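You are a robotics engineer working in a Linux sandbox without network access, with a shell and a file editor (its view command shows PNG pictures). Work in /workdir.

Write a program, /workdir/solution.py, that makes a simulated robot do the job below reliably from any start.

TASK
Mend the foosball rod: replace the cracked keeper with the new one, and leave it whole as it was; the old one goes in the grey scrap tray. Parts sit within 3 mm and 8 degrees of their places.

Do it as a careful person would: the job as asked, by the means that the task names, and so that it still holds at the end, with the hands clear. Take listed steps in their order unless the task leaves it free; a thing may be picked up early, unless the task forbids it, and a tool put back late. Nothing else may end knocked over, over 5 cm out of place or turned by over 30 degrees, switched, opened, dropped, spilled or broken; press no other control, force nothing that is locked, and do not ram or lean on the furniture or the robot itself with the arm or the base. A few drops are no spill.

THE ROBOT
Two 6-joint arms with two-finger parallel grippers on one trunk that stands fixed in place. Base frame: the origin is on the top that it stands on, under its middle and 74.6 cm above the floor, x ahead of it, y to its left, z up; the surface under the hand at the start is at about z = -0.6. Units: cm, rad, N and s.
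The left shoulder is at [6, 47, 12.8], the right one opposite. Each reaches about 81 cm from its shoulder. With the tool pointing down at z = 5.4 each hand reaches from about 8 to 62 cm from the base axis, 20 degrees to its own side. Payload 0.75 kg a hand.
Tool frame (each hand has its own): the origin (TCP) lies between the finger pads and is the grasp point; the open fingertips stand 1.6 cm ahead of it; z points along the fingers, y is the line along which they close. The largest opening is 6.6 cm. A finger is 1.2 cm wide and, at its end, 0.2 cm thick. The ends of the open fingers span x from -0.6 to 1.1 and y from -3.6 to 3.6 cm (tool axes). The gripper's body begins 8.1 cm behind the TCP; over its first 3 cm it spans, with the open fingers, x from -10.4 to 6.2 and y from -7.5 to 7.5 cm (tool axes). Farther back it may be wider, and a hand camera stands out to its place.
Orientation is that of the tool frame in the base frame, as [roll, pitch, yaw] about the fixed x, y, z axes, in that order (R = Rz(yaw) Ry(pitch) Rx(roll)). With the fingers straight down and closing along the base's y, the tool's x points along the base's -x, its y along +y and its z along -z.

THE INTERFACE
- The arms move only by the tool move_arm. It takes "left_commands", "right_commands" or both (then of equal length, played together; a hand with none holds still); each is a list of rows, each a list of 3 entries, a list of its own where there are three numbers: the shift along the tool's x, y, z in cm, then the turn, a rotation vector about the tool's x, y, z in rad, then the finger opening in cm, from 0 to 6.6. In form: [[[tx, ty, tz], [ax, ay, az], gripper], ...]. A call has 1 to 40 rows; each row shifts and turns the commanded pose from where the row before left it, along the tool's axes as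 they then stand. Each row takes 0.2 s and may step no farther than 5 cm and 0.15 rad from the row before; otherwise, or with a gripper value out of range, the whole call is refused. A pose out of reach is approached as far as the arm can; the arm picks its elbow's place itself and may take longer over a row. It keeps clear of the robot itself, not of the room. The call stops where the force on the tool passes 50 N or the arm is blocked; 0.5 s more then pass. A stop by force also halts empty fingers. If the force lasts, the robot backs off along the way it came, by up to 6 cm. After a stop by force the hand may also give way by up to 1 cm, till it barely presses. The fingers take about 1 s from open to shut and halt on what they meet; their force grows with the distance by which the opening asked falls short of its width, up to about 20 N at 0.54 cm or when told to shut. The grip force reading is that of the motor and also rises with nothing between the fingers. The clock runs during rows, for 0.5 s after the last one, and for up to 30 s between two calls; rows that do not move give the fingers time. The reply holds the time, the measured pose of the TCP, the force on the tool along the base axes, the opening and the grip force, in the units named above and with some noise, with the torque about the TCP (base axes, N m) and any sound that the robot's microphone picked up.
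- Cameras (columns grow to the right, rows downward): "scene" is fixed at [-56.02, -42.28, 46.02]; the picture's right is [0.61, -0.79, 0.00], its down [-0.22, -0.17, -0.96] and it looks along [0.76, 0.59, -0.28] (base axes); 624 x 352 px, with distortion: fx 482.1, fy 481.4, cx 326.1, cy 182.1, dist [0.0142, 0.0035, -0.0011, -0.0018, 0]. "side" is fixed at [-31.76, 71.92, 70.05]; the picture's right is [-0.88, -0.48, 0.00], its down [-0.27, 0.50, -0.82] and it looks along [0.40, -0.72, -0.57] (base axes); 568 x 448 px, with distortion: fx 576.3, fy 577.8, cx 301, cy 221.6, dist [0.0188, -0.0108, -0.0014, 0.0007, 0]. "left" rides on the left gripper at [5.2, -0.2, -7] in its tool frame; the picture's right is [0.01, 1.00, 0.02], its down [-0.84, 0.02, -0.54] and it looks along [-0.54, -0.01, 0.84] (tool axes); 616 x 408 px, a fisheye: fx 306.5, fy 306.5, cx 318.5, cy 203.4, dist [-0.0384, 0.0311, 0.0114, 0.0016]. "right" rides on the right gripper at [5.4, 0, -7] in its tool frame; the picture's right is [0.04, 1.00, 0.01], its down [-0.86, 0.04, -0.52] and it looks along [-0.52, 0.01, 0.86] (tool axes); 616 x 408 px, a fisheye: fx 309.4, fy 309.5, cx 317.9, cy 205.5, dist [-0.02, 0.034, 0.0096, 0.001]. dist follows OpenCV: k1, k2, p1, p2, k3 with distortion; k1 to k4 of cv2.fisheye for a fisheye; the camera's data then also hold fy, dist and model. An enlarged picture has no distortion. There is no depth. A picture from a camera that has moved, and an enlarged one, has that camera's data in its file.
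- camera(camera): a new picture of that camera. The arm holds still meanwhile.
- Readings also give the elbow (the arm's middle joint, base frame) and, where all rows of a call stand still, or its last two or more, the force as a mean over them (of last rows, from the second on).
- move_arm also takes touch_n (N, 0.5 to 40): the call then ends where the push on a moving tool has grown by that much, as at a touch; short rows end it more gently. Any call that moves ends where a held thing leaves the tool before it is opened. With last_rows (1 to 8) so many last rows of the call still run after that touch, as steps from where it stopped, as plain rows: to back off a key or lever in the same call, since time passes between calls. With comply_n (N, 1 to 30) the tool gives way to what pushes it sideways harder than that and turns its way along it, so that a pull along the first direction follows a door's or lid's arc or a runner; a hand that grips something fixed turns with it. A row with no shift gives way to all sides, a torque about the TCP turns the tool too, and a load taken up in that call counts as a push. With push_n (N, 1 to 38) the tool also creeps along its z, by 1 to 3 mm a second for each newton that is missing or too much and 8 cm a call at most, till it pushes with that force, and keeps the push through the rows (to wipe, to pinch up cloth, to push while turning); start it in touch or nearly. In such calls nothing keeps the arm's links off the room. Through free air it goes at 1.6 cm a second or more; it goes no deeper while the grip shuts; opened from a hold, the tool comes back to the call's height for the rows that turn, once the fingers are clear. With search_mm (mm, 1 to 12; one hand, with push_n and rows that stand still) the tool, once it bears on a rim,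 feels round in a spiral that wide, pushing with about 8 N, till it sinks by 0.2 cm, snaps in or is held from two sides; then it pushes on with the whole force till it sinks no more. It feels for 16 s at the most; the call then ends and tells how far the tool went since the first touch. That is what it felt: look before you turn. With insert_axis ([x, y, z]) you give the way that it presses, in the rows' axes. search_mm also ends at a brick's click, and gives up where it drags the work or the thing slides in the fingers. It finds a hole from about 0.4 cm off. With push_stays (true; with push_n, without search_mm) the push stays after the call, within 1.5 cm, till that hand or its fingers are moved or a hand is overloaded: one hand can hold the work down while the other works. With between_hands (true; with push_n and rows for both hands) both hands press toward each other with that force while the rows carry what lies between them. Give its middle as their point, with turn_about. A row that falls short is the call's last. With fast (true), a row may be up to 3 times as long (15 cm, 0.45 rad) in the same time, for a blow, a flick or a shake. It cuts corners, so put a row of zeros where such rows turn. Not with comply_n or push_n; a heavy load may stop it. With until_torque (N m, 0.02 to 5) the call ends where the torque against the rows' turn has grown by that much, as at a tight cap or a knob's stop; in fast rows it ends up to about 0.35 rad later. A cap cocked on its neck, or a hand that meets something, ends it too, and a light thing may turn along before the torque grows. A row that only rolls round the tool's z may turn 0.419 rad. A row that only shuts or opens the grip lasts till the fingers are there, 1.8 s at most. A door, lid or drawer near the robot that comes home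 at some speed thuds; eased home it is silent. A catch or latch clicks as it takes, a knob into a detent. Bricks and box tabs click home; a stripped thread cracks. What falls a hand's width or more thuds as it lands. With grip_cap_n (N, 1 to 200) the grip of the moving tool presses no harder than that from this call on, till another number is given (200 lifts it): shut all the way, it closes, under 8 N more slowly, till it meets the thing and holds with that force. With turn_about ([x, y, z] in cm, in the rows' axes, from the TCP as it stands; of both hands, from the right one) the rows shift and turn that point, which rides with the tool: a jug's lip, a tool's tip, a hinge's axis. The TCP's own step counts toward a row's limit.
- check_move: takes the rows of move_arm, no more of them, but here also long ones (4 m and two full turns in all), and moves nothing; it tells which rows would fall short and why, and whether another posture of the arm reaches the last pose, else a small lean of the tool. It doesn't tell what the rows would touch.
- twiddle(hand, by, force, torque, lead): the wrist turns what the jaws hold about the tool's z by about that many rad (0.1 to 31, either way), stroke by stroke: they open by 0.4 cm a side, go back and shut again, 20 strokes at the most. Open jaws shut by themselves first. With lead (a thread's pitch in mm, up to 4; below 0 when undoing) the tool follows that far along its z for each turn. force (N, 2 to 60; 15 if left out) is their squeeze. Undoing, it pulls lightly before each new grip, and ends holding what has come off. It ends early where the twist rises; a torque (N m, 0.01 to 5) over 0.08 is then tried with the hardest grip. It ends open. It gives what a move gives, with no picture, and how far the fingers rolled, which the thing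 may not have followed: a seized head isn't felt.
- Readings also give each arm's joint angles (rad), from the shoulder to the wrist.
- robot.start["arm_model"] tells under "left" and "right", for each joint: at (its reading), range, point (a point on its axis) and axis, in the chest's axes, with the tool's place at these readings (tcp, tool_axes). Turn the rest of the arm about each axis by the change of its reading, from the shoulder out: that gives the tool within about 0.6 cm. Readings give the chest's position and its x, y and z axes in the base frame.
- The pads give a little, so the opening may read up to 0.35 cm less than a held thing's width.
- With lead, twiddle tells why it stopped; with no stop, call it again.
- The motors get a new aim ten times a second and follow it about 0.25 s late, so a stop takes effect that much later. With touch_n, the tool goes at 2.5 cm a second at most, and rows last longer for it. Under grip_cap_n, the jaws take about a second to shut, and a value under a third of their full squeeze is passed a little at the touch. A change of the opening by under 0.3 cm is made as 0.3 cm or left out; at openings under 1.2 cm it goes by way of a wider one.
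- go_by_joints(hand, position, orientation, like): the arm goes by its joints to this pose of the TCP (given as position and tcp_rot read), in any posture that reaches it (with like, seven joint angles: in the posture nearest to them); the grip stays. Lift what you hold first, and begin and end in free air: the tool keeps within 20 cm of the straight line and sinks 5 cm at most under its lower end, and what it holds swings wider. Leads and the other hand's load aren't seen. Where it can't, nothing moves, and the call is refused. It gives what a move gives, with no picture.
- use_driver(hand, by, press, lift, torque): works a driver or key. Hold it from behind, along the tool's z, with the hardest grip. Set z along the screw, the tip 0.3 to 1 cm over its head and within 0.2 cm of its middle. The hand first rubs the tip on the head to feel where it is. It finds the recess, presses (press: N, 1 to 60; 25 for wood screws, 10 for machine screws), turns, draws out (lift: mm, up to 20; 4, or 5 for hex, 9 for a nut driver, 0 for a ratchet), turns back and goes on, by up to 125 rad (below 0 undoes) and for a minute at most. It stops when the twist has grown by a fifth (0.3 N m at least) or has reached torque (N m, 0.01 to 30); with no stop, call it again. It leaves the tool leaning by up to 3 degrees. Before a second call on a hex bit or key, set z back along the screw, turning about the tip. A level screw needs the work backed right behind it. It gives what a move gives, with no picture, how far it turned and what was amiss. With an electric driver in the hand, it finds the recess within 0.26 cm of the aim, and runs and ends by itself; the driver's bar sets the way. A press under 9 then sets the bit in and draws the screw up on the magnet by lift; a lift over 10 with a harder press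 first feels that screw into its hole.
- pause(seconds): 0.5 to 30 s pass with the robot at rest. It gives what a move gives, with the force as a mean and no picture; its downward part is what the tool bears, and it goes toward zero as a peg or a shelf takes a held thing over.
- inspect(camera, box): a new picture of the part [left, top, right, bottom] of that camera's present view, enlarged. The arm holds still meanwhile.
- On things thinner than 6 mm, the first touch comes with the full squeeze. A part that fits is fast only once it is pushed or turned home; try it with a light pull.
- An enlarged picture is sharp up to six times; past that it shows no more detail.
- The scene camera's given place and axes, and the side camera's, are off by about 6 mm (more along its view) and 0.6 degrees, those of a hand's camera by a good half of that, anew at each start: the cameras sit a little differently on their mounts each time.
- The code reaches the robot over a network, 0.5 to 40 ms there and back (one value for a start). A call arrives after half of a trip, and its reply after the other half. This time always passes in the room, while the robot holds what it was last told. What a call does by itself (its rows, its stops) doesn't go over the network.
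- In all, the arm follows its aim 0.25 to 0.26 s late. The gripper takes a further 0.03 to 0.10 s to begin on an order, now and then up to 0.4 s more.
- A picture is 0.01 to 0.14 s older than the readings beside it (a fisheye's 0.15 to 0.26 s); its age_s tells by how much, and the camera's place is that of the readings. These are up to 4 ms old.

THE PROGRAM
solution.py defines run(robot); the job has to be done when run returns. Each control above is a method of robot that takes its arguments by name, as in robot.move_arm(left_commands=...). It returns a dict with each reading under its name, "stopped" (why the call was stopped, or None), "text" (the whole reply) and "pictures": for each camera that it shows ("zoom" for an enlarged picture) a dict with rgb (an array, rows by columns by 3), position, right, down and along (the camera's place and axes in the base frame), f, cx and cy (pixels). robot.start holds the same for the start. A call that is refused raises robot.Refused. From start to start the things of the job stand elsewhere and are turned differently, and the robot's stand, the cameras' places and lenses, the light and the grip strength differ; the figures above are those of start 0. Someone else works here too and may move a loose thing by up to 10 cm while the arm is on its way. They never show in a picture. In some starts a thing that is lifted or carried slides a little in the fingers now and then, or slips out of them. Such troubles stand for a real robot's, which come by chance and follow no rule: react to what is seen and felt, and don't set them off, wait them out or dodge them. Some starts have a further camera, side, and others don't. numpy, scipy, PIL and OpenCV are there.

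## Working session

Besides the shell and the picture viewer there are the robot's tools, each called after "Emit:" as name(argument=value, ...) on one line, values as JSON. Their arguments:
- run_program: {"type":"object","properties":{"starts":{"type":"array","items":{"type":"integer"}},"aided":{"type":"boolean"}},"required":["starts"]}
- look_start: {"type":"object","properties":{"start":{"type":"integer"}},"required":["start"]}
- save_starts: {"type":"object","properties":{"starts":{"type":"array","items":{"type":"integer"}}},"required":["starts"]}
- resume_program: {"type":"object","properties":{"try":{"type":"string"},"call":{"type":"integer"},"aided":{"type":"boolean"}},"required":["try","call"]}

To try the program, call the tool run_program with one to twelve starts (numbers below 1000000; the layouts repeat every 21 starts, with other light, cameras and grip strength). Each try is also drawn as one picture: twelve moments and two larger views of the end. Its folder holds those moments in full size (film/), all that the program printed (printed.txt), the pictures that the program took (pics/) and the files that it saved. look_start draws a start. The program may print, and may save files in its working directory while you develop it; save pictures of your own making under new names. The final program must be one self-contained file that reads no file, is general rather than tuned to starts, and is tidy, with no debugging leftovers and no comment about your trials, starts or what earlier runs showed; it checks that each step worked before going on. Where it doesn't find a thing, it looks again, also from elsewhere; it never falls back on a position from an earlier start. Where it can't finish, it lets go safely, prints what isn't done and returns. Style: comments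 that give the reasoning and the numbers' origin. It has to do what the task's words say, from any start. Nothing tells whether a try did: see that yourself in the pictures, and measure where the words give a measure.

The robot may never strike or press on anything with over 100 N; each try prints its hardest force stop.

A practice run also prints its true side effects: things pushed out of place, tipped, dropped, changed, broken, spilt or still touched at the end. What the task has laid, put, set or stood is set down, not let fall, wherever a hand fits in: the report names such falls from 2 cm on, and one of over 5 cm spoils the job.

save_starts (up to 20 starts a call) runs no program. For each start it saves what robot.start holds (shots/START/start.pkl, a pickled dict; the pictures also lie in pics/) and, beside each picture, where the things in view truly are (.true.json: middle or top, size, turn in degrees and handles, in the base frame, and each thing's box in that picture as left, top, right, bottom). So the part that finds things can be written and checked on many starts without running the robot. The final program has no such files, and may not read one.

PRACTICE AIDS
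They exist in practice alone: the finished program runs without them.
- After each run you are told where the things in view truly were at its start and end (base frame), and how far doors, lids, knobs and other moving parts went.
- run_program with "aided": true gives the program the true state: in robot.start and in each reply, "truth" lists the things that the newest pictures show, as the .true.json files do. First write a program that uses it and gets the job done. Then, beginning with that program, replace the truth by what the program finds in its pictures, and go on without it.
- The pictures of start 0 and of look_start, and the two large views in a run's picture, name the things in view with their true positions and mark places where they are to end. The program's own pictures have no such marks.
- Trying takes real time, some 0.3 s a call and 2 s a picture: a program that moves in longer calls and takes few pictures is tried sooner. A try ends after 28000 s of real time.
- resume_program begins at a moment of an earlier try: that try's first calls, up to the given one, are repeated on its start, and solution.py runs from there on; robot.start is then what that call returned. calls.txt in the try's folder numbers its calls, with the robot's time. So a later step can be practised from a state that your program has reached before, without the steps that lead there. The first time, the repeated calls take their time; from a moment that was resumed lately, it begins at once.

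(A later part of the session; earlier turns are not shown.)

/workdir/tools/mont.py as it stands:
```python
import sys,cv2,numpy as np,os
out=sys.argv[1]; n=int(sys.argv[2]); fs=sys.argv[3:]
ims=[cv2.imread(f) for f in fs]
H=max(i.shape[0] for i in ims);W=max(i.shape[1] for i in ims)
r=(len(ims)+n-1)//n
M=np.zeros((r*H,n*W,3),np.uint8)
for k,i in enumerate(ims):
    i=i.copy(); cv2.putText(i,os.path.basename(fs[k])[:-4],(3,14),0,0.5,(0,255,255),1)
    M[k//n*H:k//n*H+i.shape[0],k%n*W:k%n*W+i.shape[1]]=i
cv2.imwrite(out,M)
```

```bash
cd /workdir; head -n 52 runs/004_start15/printed.txt | cut -c1-420; ls runs/004_start15/pics; python3 tools/mont.py pics/a.png 2 $(ls runs/004_start15/pics/*.png | tail -5)
```

```text
/workdir/runs/004_start15 True
cmd [ 32.21 -14.85  26.67] err [-0.02 -0.04  0.  ] [-0.11  0.11  0.  ] F [-3.6, -3.7, -3.4] None 0.7 []
cmd [ 32.21 -14.85  26.67] err [-0.02 -0.04  0.  ] [-0.11  0.11  0.  ] F [-4.1, -4.0, -5.1] None 1.5 []
clock: 1.5
left_position: [31.89, 15.5, 26.76]
left_tcp_rot: [3.135, -0.009, -3.14]
left_wrist_force: [-1.8, 2.8, -2.4]
left_mean force: [-2.26, 2.65, -3.05]
left_wrist_torque: [-0.1, -0.12, 0.0]
left_finger_gap: 6.6
left_grip_force: 0.1
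left_joint angles: [0.881, 0.19, 0.0, 1.192, 0.002, 1.77, 0.883]
left_elbow: [13.3, 38.08, 41.1]
right_position: [32.19, -14.89, 26.67]
right_tcp_rot: [-3.131, -0.009, 3.142]
right_wrist_force: [-4.1, -4.0, -5.1]
right_mean force: [-3.52, -3.81, -3.77]
right_wrist_torque: [0.09, -0.15, -0.05]
right_finger_gap: 6.6
right_grip_force: 0.1
right_joint angles: [0.887, 0.218, 0.0, 1.157, 0.0, 1.78, 0.887]
right_elbow: [13.8, -37.48, 40.81]
right joints allow a turn about the tool's z of: [2.094, -3.84]
chest position: [-0.0, -0.01, 12.8]
chest axes: [[1.0, 0.0, 0.0], [0.0, 1.0, 0.0], [0.0, 0.0, 1.0]]
cmd [ 18.16 -13.47  25.3 ] err [ 0.21  0.23 -0.42] [-1.03  0.17 -0.05] F [2.9, 8.2, 3.4] None 3.2 []
cmd [ 18.16 -13.47  25.3 ] err [ 0.12  0.16 -0.48] [-0.93 -0.14 -0.59] F [2.7, 8.6, 3.2] None 6.1 []
taken
cmd [18.51 -8.48 17.3 ] err [ 0.02 -0.2   0.67] [ 0.64 -0.65 -0.03] F [0.5, 1.2, 2.4] None 7.5 []
{'position': array([ 17.5 , -14.28,  25.22]), 'right': array([-0.9948,  0.0776, -0.0657]), 'down': array([0.0193, 0.7786, 0.6273]), 'along': array([ 0.0999,  0.6228, -0.7761]), 'f': 901.2, 'cx': 281.6, 'cy': 305.0, 'age_s': 0.193} 2.90 times; it has an f, cx and cy of its own
{'position': array([ 17.5 , -14.28,  25.21]), 'right': array([-0.9948,  0.0776, -0.0657]), 'down': array([0.0192, 0.7785, 0.6273]), 'along': array([ 0.0999,  0.6229, -0.776 ]), 'f': 485.7, 'cx': 288.4, 'cy': 105.4, 'age_s': 0.213} 1.56 times; it has an f, cx and cy of its own
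{'position': array([ 17.5 , -14.27,  25.21]), 'right': array([-0.9948,  0.0776, -0.0657]), 'down': array([0.0192, 0.7785, 0.6274]), 'along': array([ 0.0999,  0.6229, -0.7759]), 'f': 143.6, 'cx': 307.8, 'cy': 307.8, 'age_s': 0.21} 0.46 times; it has an f, cx and cy of its own
cmd [18.61 -8.48 17.3 ] err [-0.05 -0.1   0.42] [ 0.47 -0.7  -0.03] F [-1.6, -4.6, -1.3] None 8.3 []
cmd [18.71 -8.48 17.3 ] err [-0.15 -0.1   0.41] [ 0.47 -0.7  -0.03] F [-3.3, -4.1, -1.0] None 9.0 []
cmd [18.81 -8.48 17.3 ] err [-0.17 -0.13  0.27] [ 0.25 -0.51 -0.08] F [-2.6, -6.3, -1.8] None 9.8 []
cmd [19.01 -8.48 17.3 ] err [-0.17 -0.19  0.24] [ 0.25 -0.51 -0.08] F [-3.0, -6.6, -1.8] None 10.5 []
cmd [19.31 -8.48 17.3 ] err [-0.19 -0.14  0.22] [ 0.25 -0.51 -0.08] F [-3.2, -7.3, -2.7] None 11.2 []
cmd [19.71 -8.48 17.3 ] err [-0.11 -0.15  0.2 ] [ 0.25 -0.51 -0.2 ] F [-2.3, -7.0, -2.9] None 11.9 []
cmd [19.61 -8.48 17.3 ] err [-0.01 -0.14  0.2 ] [ 0.25 -0.57 -0.08] F [-3.0, -6.3, -2.8] None 12.7 []
cmd [19.51 -8.48 17.3 ] err [ 0.07 -0.14  0.2 ] [ 0.25 -0.57 -0.08] F [-0.7, -3.6, -0.8] None 13.4 []
cmd [19.31 -8.48 17.3 ] err [ 0.16 -0.1   0.21] [ 0.25 -0.57 -0.08] F [-0.9, -4.3, -1.5] None 14.1 []
cmd [19.01 -8.48 17.3 ] err [0.15 0.02 0.22] [ 0.37 -0.52 -0.08] F [0.0, -1.5, 0.8] None 14.8 []
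cmd [18.71 -8.48 17.3 ] err [0.16 0.13 0.2 ] [ 0.37 -0.52  0.03] F [1.1, 2.6, 2.9] None 15.6 []
cmd [18.51 -8.48 17.3 ] err [0.26 0.13 0.18] [ 0.25 -0.51 -0.02] F [0.5, 3.8, 1.4] None 16.3 []

cmd [18.51 -8.38 17.3 ] err [0.12 0.07 0.14] [ 0.25 -0.51 -0.02] F [0.0, 1.7, 0.2] None 17.0 []
cmd [18.51 -8.28 17.3 ] err [ 0.12 -0.03  0.14] [ 0.25 -0.51 -0.02] F [-0.1, -1.3, 0.7] None 17.7 []
cmd [18.51 -8.18 17.3 ] err [ 0.08 -0.12  0.14] [ 0.25 -0.51 -0.02] F [-1.1, -3.5, -0.7] None 18.5 []
cmd [18.51 -7.98 17.3 ] err [ 0.11 -0.23  0.24] [ 0.37 -0.52  0.03] F [-2.5, -7.9, -3.2] None 19.2 []
cmd [18.51 -7.68 17.3 ] err [ 0.15 -0.23  0.21] [ 0.37 -0.52  0.03] F [-2.9, -7.7, -2.5] None 19.9 []
cmd [18.51 -7.28 17.3 ] err [ 0.14 -0.22  0.2 ] [ 0.25 -0.51 -0.08] F [-1.5, -7.7, -3.9] None 20.6 []
cmd [18.51 -7.38 17.3 ] err [ 0.14 -0.11  0.19] [ 0.25 -0.51 -0.08] F [-1.3, -4.1, -1.3] None 21.4 []
000_left.json
000_left.png
000_right.json
000_right.png
000_scene.json
000_scene.png
000_side.json
000_side.png
006_right.json
006_right.png
008_right.json
008_right.png
009_zoom.json
009_zoom.png
010_zoom.json
010_zoom.png
011_zoom.json
011_zoom.png
```

View /workdir/pics/a.png

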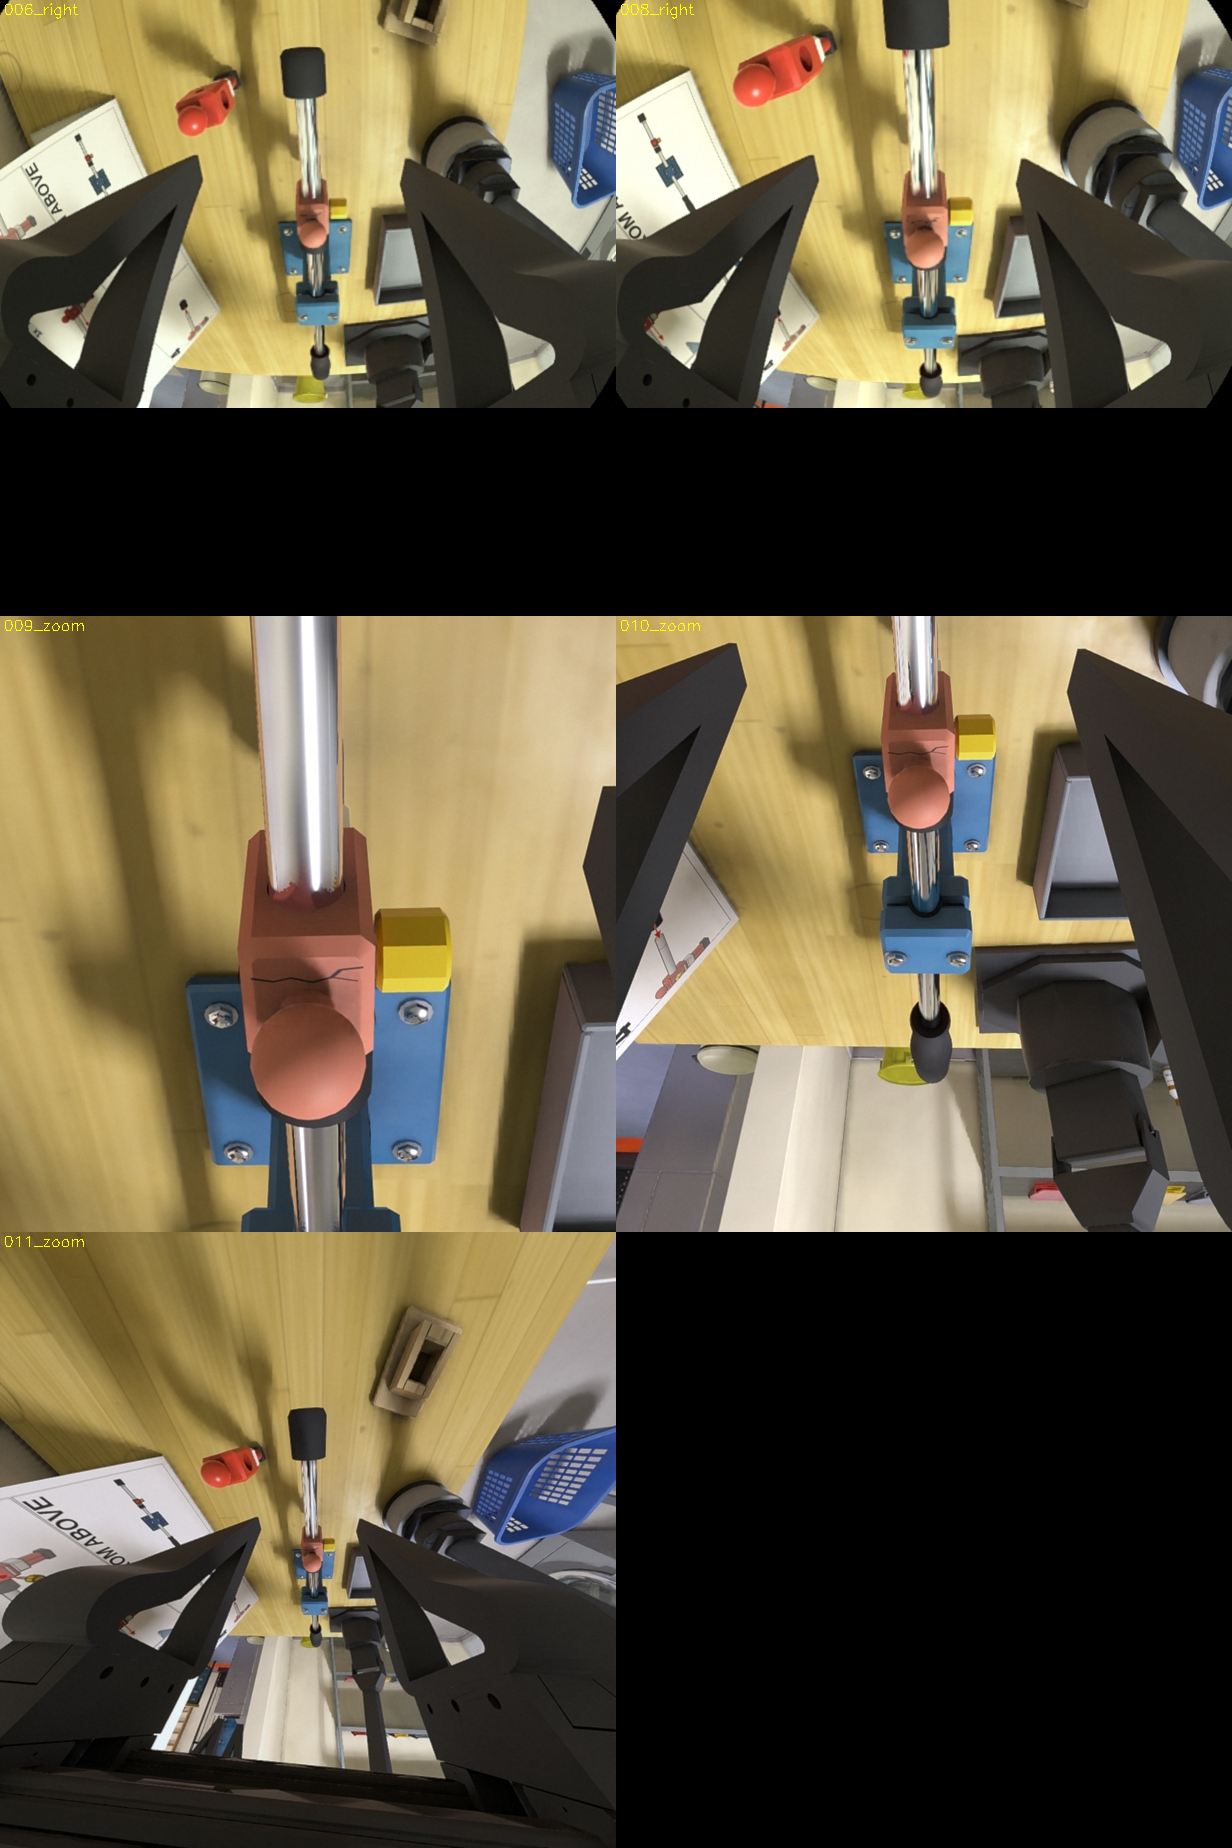

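```bash
mkdir -p /workdir/dev; cd /workdir; cat > dev/kin0.py <<'E'
import numpy as np, pickle
from scipy.spatial.transform import Rotation as Rot
def expm(w): return Rot.from_rotvec(w).as_matrix()
def logm(R): return Rot.from_matrix(R).as_rotvec()
def pose(R=np.eye(3),p=(0,0,0)):
    T=np.eye(4);T[:3,:3]=R;T[:3,3]=p;return T
J6=[0,1,3,4,5,6]
class Kin:
    def __init__(s,start,h):
        m=start['arm_model'][h];c=np.array([0,0,12.8])
        s.at=np.array(m['at'])[J6];s.P=np.array(m['point'])[J6]+c;s.A=np.array(m['axis'])[J6];s.A/=np.linalg.norm(s.A,axis=1)[:,None]
        s.rng=np.array(m['range'])[J6]
        s.T0=pose(Rot.from_matrix(np.array(m['tool_axes']).T).as_matrix(),np.array(m['tcp'])+c)
    def fk(s,q,jac=False):
        T=np.eye(4);P=[];A=[];Rs=expm(s.A*(q-s.at)[:,None])
        for i in range(6):
            P.append(T[:3,:3]@s.P[i]+T[:3,3]);A.append(T[:3,:3]@s.A[i])
            T=T@pose(Rs[i],s.P[i]-Rs[i]@s.P[i])
        T=T@s.T0
        if not jac: return T
        A=np.array(A);P=np.array(P);s.lastP=P;s.lastA=A
        return T,np.vstack([np.cross(A,T[:3,3]-P).T,A.T])
    def ik(s,G,q):
        q=np.array(q,float)
        for i in range(40):
            T,J=s.fk(q,True);e=np.r_[G[:3,3]-T[:3,3],logm(G[:3,:3]@T[:3,:3].T)]
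            W=np.array([1,1,1,20,20,20.]);J=J*W[:,None];e=e*W
            if np.abs(e).max()<1e-4: break
            d=np.linalg.solve(J.T@J+.05*np.eye(6),J.T@e);q+=d*min(1,.4/np.abs(d).max())
        return q
def Rd(ang,tilt=0,lean=0):
    x=np.array([np.cos(ang),np.sin(ang),0]);z=np.array([0,0,-1.]);R=np.column_stack([x,np.cross(z,x),z])
    return R@expm([0,-tilt,0])@expm([lean,0,0])
LOG=[]
class Arm:
    def __init__(s,robot,h):
        s.r=robot;s.h=h;s.last=robot.start;T=s.read();s.p,s.R=T[:3,3],T[:3,:3];s.g=6.6;s.k=Kin(robot.start,h)
    def read(s):
        return pose(Rot.from_euler('xyz',s.last[s.h+'_tcp_rot']).as_matrix(),s.last[s.h+'_position'])
    def q(s): return np.array(s.last[s.h+'_joint angles'])[J6]
    def go(s,p,R=None,step=2.5,still=0,**k):
        R=s.R if R is None else R;p=np.array(p,float)
        w=logm(s.R.T@R);n=int(max(1,np.ceil(np.linalg.norm(p-s.p)/step),np.ceil(np.linalg.norm(w)/.13)))
        rows=[];Rc=s.R
        for i in range(n):
            rows.append([list(Rc.T@(p-s.p)/n),list(w/n),s.g]);Rc=Rc@expm(w/n)
        rows+=[[[0,0,0],[0,0,0],s.g]]*still
        s.last=s.r.move_arm(**{s.h+'_commands':rows},**k);s.p,s.R=p,R
        qc=s.k.ik(pose(R,p),s.q())
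        print(s.h[0],p.round(1),'err',(s.read()[:3,3]-p).round(2),'dq',((qc-s.q())*1e3).round(0),'F',s.last[s.h+'_wrist_force'],s.last['stopped'])
        LOG.append(dict(kind='move',h=s.h,cmd=pose(R,p),qc=qc,rep=s.last))
        return s.last
    def shot(s,box=None,cam=None,tag=''):
        cam=cam or s.h
        o=s.r.inspect(camera=cam,box=box) if box else s.r.camera(camera=cam)
        pic=list(o['pictures'].values())[0]
        LOG.append(dict(kind='pic',h=s.h,cam=cam,pic=pic,rep=s.last,tag=tag,truth=o.get('truth'),keys=list(o)));return pic
def save(robot): pickle.dump(dict(start=robot.start,log=LOG),open('log.pkl','wb'))
E
cat > solution.py <<'E'
import sys;sys.path.insert(0,'/workdir/dev')
from kin0 import *
def proj(p, X):
    d=np.array(X)-np.array(p['position'])
    c=np.array([d@np.array(p['right']),d@np.array(p['down']),d@np.array(p['along'])])
    return p['cx']+p['f']*c[0]/c[2], p['cy']+p['f']*c[1]/c[2], c[2]
def run(robot):
    T={t['name']:t for t in robot.start['truth'] if 'centre' in t}
    K=np.array(T['cracked keeper']['centre'])+[0,0,2.1];yaw=np.radians(T['cracked keeper']['yaw']);u=np.array([np.cos(yaw),np.sin(yaw),0]);Z=np.array([0,0,1.]);v=np.cross(Z,u)
    rng=np.random.default_rng(1)
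    R=Arm(robot,'right');L=Arm(robot,'left')
    L.go([25,35,30]);R.go([25,-30,30])
    for cam in ['scene','side']:
        p=robot.start['pictures'][cam];H,W=p['rgb'].shape[:2]
        for X,r in [(K-2*Z,8),(K-12*u-4*Z,9),(K+8*u,7),(T['new keeper']['centre'],8),(K-4*u-3*Z,16),(T['grey scrap tray']['centre'],9),([0,0,15],20)]:
            a,b,z=proj(p,X);k=r*p['f']/z
            R.shot([int(max(0,a-k)),int(max(0,b-k)),int(min(W,a+k)),int(min(H,b+k))],cam,'fixed')
    box=[148,35,488,375]
    for i in range(22):
        az=yaw+rng.uniform(-.8,.8);tl=rng.uniform(-.2,.5)
        R.go(K+u*rng.uniform(2,16)+v*rng.uniform(-3,3)+Z*rng.uniform(8,15),Rd(az,tl,rng.uniform(-.25,.25)),still=2);R.shot(box,tag='cal')
    R.go(K+u*5+Z*15,Rd(yaw-1.5))
    for i in range(8):
        az=yaw-np.pi/2+rng.uniform(-.5,.5);tl=rng.uniform(-.2,.1)
        R.go(K+u*rng.uniform(-3,5)+v*rng.uniform(-6,-2)+Z*rng.uniform(8,13),Rd(az,tl,rng.uniform(-.25,.25)),still=2);R.shot(box,tag='cal')
    R.go(K+u*20+Z*15,Rd(yaw-1.5))
    for g in [6.6,5,3.5,2,1,0]:
        R.g=g;R.go(R.p,still=5);R.shot(box,tag='finger');R.shot([218,90,418,290],tag='finger')
    for ang in [0,-.8,-1.6,-2.4]:
      R.g=4;R.go(K+u*8+Z*12,Rd(yaw+ang),still=3)
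      for cam in ['scene','side']:
        p=robot.start['pictures'][cam];H,W=p['rgb'].shape[:2]
        for X,r in [(R.p+Z*7,12),(R.p+Z*2,5)]:
            a,b,z=proj(p,X);k=r*p['f']/z
            R.shot([int(max(0,a-k)),int(max(0,b-k)),int(min(W,a+k)),int(min(H,b+k))],cam,'hand')
    R.go([25,-30,30],Rd(np.pi))
    L.go(K-u*5+Z*16,Rd(np.pi))
    for i in range(22):
        az=yaw-np.pi/2+rng.uniform(-1.,.5);tl=rng.uniform(-.2,.1)
        L.go(K+u*rng.uniform(-14,2)+v*rng.uniform(-6,-2)+Z*rng.uniform(8,14),Rd(az,tl,rng.uniform(-.25,.25)),still=2);L.shot(box,tag='cal')
    save(robot)
E
```

```text
(no output)
```

Emit:
run_program(starts=[15], aided=true)

```text
start 15: the program ran to its end; ended at 149 s after 162 calls; force stops 0; side effects: none; picture: runs/005_start15/film.png
truly, at the start (base frame, cm): new keeper middle [26.6, -12.2, 5.8], turned 6.0 degrees; yellow lock pin middle [18.0, -1.4, 9.3], turned -94.0 degrees; black end bumper middle [18.2, -14.0, 9.3], turned 86.0 degrees; cracked keeper middle [19.0, -1.5, 7.2], turned -94.0 degrees; leaflet middle [50.1, 7.6, 12.5], turned -88.0 degrees; figure holder middle [6.1, -18.2, 1.0], turned -109.0 degrees; grey scrap tray middle [4.9, 17.3, 0.9], turned -93.0 degrees
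truly, at the end (base frame, cm): new keeper middle [26.6, -12.2, 5.8], turned 6.0 degrees; yellow lock pin middle [18.0, -1.4, 9.3], turned -94.0 degrees; black end bumper middle [18.2, -14.0, 9.3], turned 86.0 degrees; cracked keeper middle [19.0, -1.5, 7.2], turned -94.0 degrees; grey scrap tray top [4.9, 17.3, -0.4], turned -93.0 degrees; grey scrap tray middle [4.9, 17.3, 0.9], turned -93.0 degrees; figure holder middle [6.1, -18.2, 1.0], turned -109.0 degrees; leaflet middle [50.1, 7.6, 12.5], turned -88.0 degrees
 6. -3. 10.  5. -0.] F [0.2, -1.6, 0.8] None
r [ 25. -30.  30.] err [ 0.12  0.12 -0.38] dq [-0. -7. -6. -2.  7. -6.] F [1.3, 1.2, -2.4] None
l [19.3  3.5 25.3] err [-0.12  0.09  0.3 ] dq [-3.  4.  4.  3. -7. -2.] F [-1.7, 10.1, -4.7] None
l [17.4  9.3 17.4] err [-0.17 -0.2  -0.79] dq [-11. -23.   6.   9.  -5.  -5.] F [2.8, -11.4, 1.2] None
l [15.5 -0.8 22.1] err [-0.04  0.22  0.11] dq [ -3.  11. -14.  10.   5.  -4.] F [-3.3, 12.5, -5.3] None
l [15.7 12.3 19.5] err [-0.24 -0.33 -0.6 ] dq [-13. -21.   5.   7.   0. -14.] F [1.3, -9.8, 1.7] None
l [14.9  3.8 22. ] err [-0.01  0.28  0.22] dq [ -3.  14. -13.  13.   2.  -6.] F [-2.2, 11.3, -6.4] None
l [14.5  3.2 22. ] err [-0.05  0.18  0.2 ] dq [ -3.  11. -11.   7.   4.   0.] F [-1.2, 10.2, -3.0] None
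l [16.5  4.  20.5] err [-0.12 -0.23 -1.  ] dq [-10. -23.   1.  12.   1. -11.] F [2.1, -12.1, 2.7] None
l [15.5  2.  18.3] err [-0.19  0.23  0.2 ] dq [ -6.  13. -14.  10.   3.  -4.] F [-4.2, 10.5, -3.0] None
l [16.7 10.4 19. ] err [-0.04 -0.3  -0.81] dq [ -6. -22.   4.   5.   2.  -7.] F [2.9, -10.5, 2.0] None
l [15.9  9.7 20. ] err [-0.13 -0.09 -0.87] dq [ -8. -13. -11.  11.  10. -11.] F [0.0, -3.0, -1.2] None
l [16.6  1.9 22.9] err [-0.04  0.19  0.26] dq [ -2.  17. -20.   8.  12.   3.] F [-2.9, 15.4, -7.4] None
l [16.3 11.2 18.9] err [-0.08 -0.17 -0.66] dq [ -5. -20.   3.   5.  -1.  -7.] F [2.1, -10.3, 2.3] None
l [15.8  0.9 20.9] err [-0.03  0.22  0.4 ] dq [ -2.  21. -20.   4.   8.   3.] F [-2.5, 17.7, -6.7] None
l [15.4 10.3 17.4] err [-0.13 -0.17 -0.76] dq [ -7. -20.   2.   4.   0.   5.] F [1.9, -10.3, 2.5] None
l [17.   5.2 19.2] err [-0.27  0.21  0.3 ] dq [ -7.  17. -14.   2.   7.  -9.] F [-2.4, 10.9, -4.1] None
l [17.7 11.1 21.8] err [ 0.11 -0.27 -0.75] dq [ -4. -25.   9.   7.  -5.   6.] F [4.2, -11.6, 4.0] None
l [17.1  7.2 19.8] err [-0.02  0.39  0.26] dq [  1.  14. -12.   3.  -3.  -9.] F [-1.8, 10.4, -3.0] None
l [14.3 11.  20.1] err [-0.02 -0.15 -0.7 ] dq [ -7. -20.   1.  11.   1.   2.] F [1.7, -11.1, 2.3] None
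l [17.2 12.1 22. ] err [ 0.03 -0.24 -0.54] dq [ -4. -16.   2.   5.   1.  -1.] F [3.2, -9.6, 3.0] None
l [13.9 10.3 17.7] err [0.07 0.01 0.06] dq [-1.  2. -1.  5.  3.  7.] F [1.2, -4.1, 2.6] None
l [16.6  7.1 17.7] err [-0.02  0.25  0.25] dq [ -1.  15. -13.   5.   4.   2.] F [-1.8, 9.7, -3.7] None
l [15.4  3.8 19.8] err [-0.23  0.31  0.22] dq [ -8.  13. -14.  10.   1.  -1.] F [-3.0, 10.1, -4.0] None
l [13.3 -0.5 19.6] err [0.12 0.29 0.24] dq [ -0.  15. -14.   9.   6.   8.] F [-1.7, 12.3, -4.3] None
```

```bash
cd /workdir; grep '^r' runs/005_start15/printed.txt | cut -c1-110 | head -44; F=($(ls runs/005_start15/pics/*zoom.png)); python3 tools/mont.py pics/a.png 3 ${F[0]} ${F[1]} ${F[3]} ${F[6]} ${F[7]} ${F[8]} ${F[12]} ${F[56]} ${F[57]} ${F[60]} ${F[64]} ${F[68]}; python3 tools/mont.py pics/b.png 3 ${F[36]} ${F[38]} ${F[46]} ${F[49]} ${F[53]} ${F[55]}
```

```text
r [ 25. -30.  30.] err [ 0.17  0.19 -0.03] dq [ 0. -9.  5. -3.  3. -2.] F [3.4, 4.8, 2.9] None
r [21.4 -5.7 19.5] err [ 0.02 -0.44  0.15] dq [ -1.  14. -10.  12.  -3.  -6.] F [-2.7, -6.6, -2.2] None
r [ 15.5 -11.   22.6] err [ 0.06 -0.11 -0.9 ] dq [ -2. -11. -16.   8.   7.  -8.] F [0.5, 0.5, -4.3] None
r [18.3 -7.7 18.2] err [ 0.03 -0.01 -0.56] dq [ -1. -12.  -3.   2.  -1.   5.] F [2.3, 7.3, 0.9] None
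r [ 16.8 -13.9  20.7] err [-0.05 -0.25  0.26] dq [-6. 13. -7.  8. -1. -2.] F [0.7, -7.8, -3.6] None
r [ 17.  -11.   18.4] err [ 0.03  0.11 -0.38] dq [ -6. -13.   4.  15.  -2. -11.] F [2.4, 7.8, 2.2] None
r [ 19.9 -12.3  21.6] err [-0.05 -0.24  0.24] dq [  0.  14. -11.   0.   3.  -3.] F [-1.7, -6.9, -3.3] None
r [15.8 -9.7 21.8] err [ 0.04  0.09 -0.29] dq [-3. -9.  2.  7. -1.  3.] F [1.0, 5.6, 2.4] None
r [ 18.1 -15.2  20.9] err [ 0.05  0.25 -0.45] dq [ -6. -15.   1.   8.   4.  -5.] F [2.3, 7.7, 1.2] None
r [ 19.9 -13.2  18.6] err [ 0.12  0.04 -0.33] dq [  1. -12.   5.   0.  -6.   4.] F [1.1, 8.3, 1.7] None
r [ 20.2 -15.6  23.4] err [-0.19 -0.18  0.16] dq [ -6.  14. -13.   6.   9.  -5.] F [-3.2, -6.1, -3.6] None
r [ 19.5 -12.6  23.1] err [-0.08 -0.25  0.19] dq [ -4.  15. -13.   9.   7.  -7.] F [-3.2, -7.3, -4.6] None
r [ 20.8 -14.9  18.4] err [ 0.09 -0.03 -0.44] dq [  1. -11.   1.   4.  -3.   6.] F [3.5, 6.8, 2.6] None
r [ 15.4 -11.5  22. ] err [ 0.02 -0.24  0.19] dq [ -4.  11.  -8.   9.   2. -15.] F [-1.8, -5.8, -3.6] None
r [ 16.7 -12.6  22.7] err [-0.04 -0.18  0.09] dq [-3. 11. -6.  9.  5. -1.] F [-3.0, -4.4, -3.3] None
r [ 16.  -14.9  19.9] err [ 0.   -0.11  0.17] dq [-2. 10. -5.  4.  3. -4.] F [-2.0, -5.7, -3.4] None
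r [15.5 -8.8 19.1] err [ 0.08 -0.32  0.19] dq [  1.  13. -11.   9.   0.  -0.] F [-1.1, -7.9, -2.7] None
r [19.8 -8.9 21.9] err [-0.06  0.18 -0.55] dq [ -6. -16.   4.   6.  -4.   1.] F [1.1, 8.1, 1.8] None
r [ 17.1 -14.7  21.1] err [ 0.13  0.12 -0.07] dq [-5. -4.  5. 12.  3. -5.] F [0.0, 0.1, -0.9] None
r [16.1 -6.9 19.1] err [ 0.09 -0.22  0.24] dq [ 1. 10. -5.  4. -1.  1.] F [-0.5, -7.0, -2.6] None
r [18.  -8.7 22. ] err [ 0.04 -0.18  0.24] dq [-3.  8. -4. 11.  0.  2.] F [-1.7, -8.5, -3.5] None
r [ 17.3 -13.6  20.4] err [ 0.17  0.21 -0.46] dq [ -3. -18.   4.   8.   5.  -2.] F [2.5, 7.9, 1.9] None
r [17.5 -7.4 19.5] err [ 0.04 -0.21  0.1 ] dq [ -2.  12. -11.   8.   7.   1.] F [-1.2, -8.6, -4.5] None
r [18.7 -6.5 24.3] err [-0.15 -0.16  0.09] dq [ -6.   9. -11.   8.   4.   4.] F [-2.7, -8.6, -4.9] None
r [15.8 -4.6 20.3] err [ 0.16 -0.13  0.1 ] dq [-0.  6. -9.  7.  4. -3.] F [-2.0, -9.5, -3.9] None
r [15.1  1.2 18.4] err [ 0.05  0.1  -0.93] dq [ -3. -21.   4.  13.  -2.   2.] F [2.3, 9.8, 2.9] None
r [16.1 -0.7 19.9] err [ 0.16  0.13 -1.1 ] dq [ -1. -27.   4.   6.  -6.   5.] F [2.7, 9.3, 2.1] None
r [16.4 -0.7 17.9] err [ 0.09 -0.08  0.12] dq [ 1.  4. -1.  3. -0.  0.] F [-2.7, -11.8, -4.6] None
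r [16.5 -0.2 19.3] err [-0.01 -0.03  0.17] dq [-4.  2.  4. 10. -3.  6.] F [-1.7, -8.4, -2.8] None
r [14.2 -2.3 19.3] err [ 0.19  0.28 -1.31] dq [ -0. -32.   6.   7.   1.  -7.] F [2.9, 13.7, 3.6] None
r [14.2 -4.2 20.5] err [ 0.07  0.2  -0.97] dq [ -3. -26.   4.   6.  -5.   1.] F [1.7, 10.4, 3.4] None
r [15.2  1.6 22.2] err [-0.09 -0.12  0.12] dq [-4.  6. -6.  7.  2. -6.] F [-3.1, -11.1, -6.3] None
r [ 17.6 -21.5  24.3] err [ 0.01  0.25 -0.14] dq [-3. -8.  2. -1.  4. -3.] F [2.5, 6.2, 1.7] None
r [ 17.6 -21.5  24.3] err [ 0.04  0.15 -0.19] dq [-1. -6.  0. -1.  4. -1.] F [1.6, 6.4, 2.9] None
r [ 17.6 -21.5  24.3] err [ 0.02  0.07 -0.15] dq [-1. -4. -1.  1.  4. -1.] F [3.6, 6.6, 3.4] None
r [ 17.6 -21.5  24.3] err [ 0.02  0.04 -0.23] dq [-1. -4. -5.  3.  4. -1.] F [3.4, 5.7, 2.8] None
r [ 17.6 -21.5  24.3] err [ 0.03  0.03 -0.23] dq [-3. -4. -5.  4.  4. -1.] F [2.1, 5.2, 2.1] None
r [ 17.6 -21.5  24.3] err [ 0.04  0.02 -0.23] dq [-3. -4. -5.  4.  4. -1.] F [2.6, 4.9, 1.2] None
r [ 17.6 -21.5  24.3] err [ 0.05  0.02 -0.23] dq [-3. -4. -5.  6.  4. -1.] F [3.4, 5.7, 2.0] None
r [18.4 -9.5 21.3] err [-0.03 -0.34  0.19] dq [ -2.  15. -13.   7.   2.  -8.] F [-2.0, -8.0, -2.2] None
r [18.4 -9.5 21.3] err [-0.04 -0.19  0.28] dq [-3.  9. -4.  7. -0.  8.] F [-2.4, -8.0, -4.1] None
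r [18.4 -9.5 21.3] err [-0.01 -0.14  0.24] dq [-3.  9. -4.  8.  1.  3.] F [-3.3, -6.4, -2.1] None
r [18.4 -9.5 21.3] err [ 0.08 -0.08  0.14] dq [-3.  6. -3. 10.  5. -0.] F [0.2, -1.6, 0.8] None
r [ 25. -30.  30.] err [ 0.12  0.12 -0.38] dq [-0. -7. -6. -2.  7. -6.] F [1.3, 1.2, -2.4] None
```

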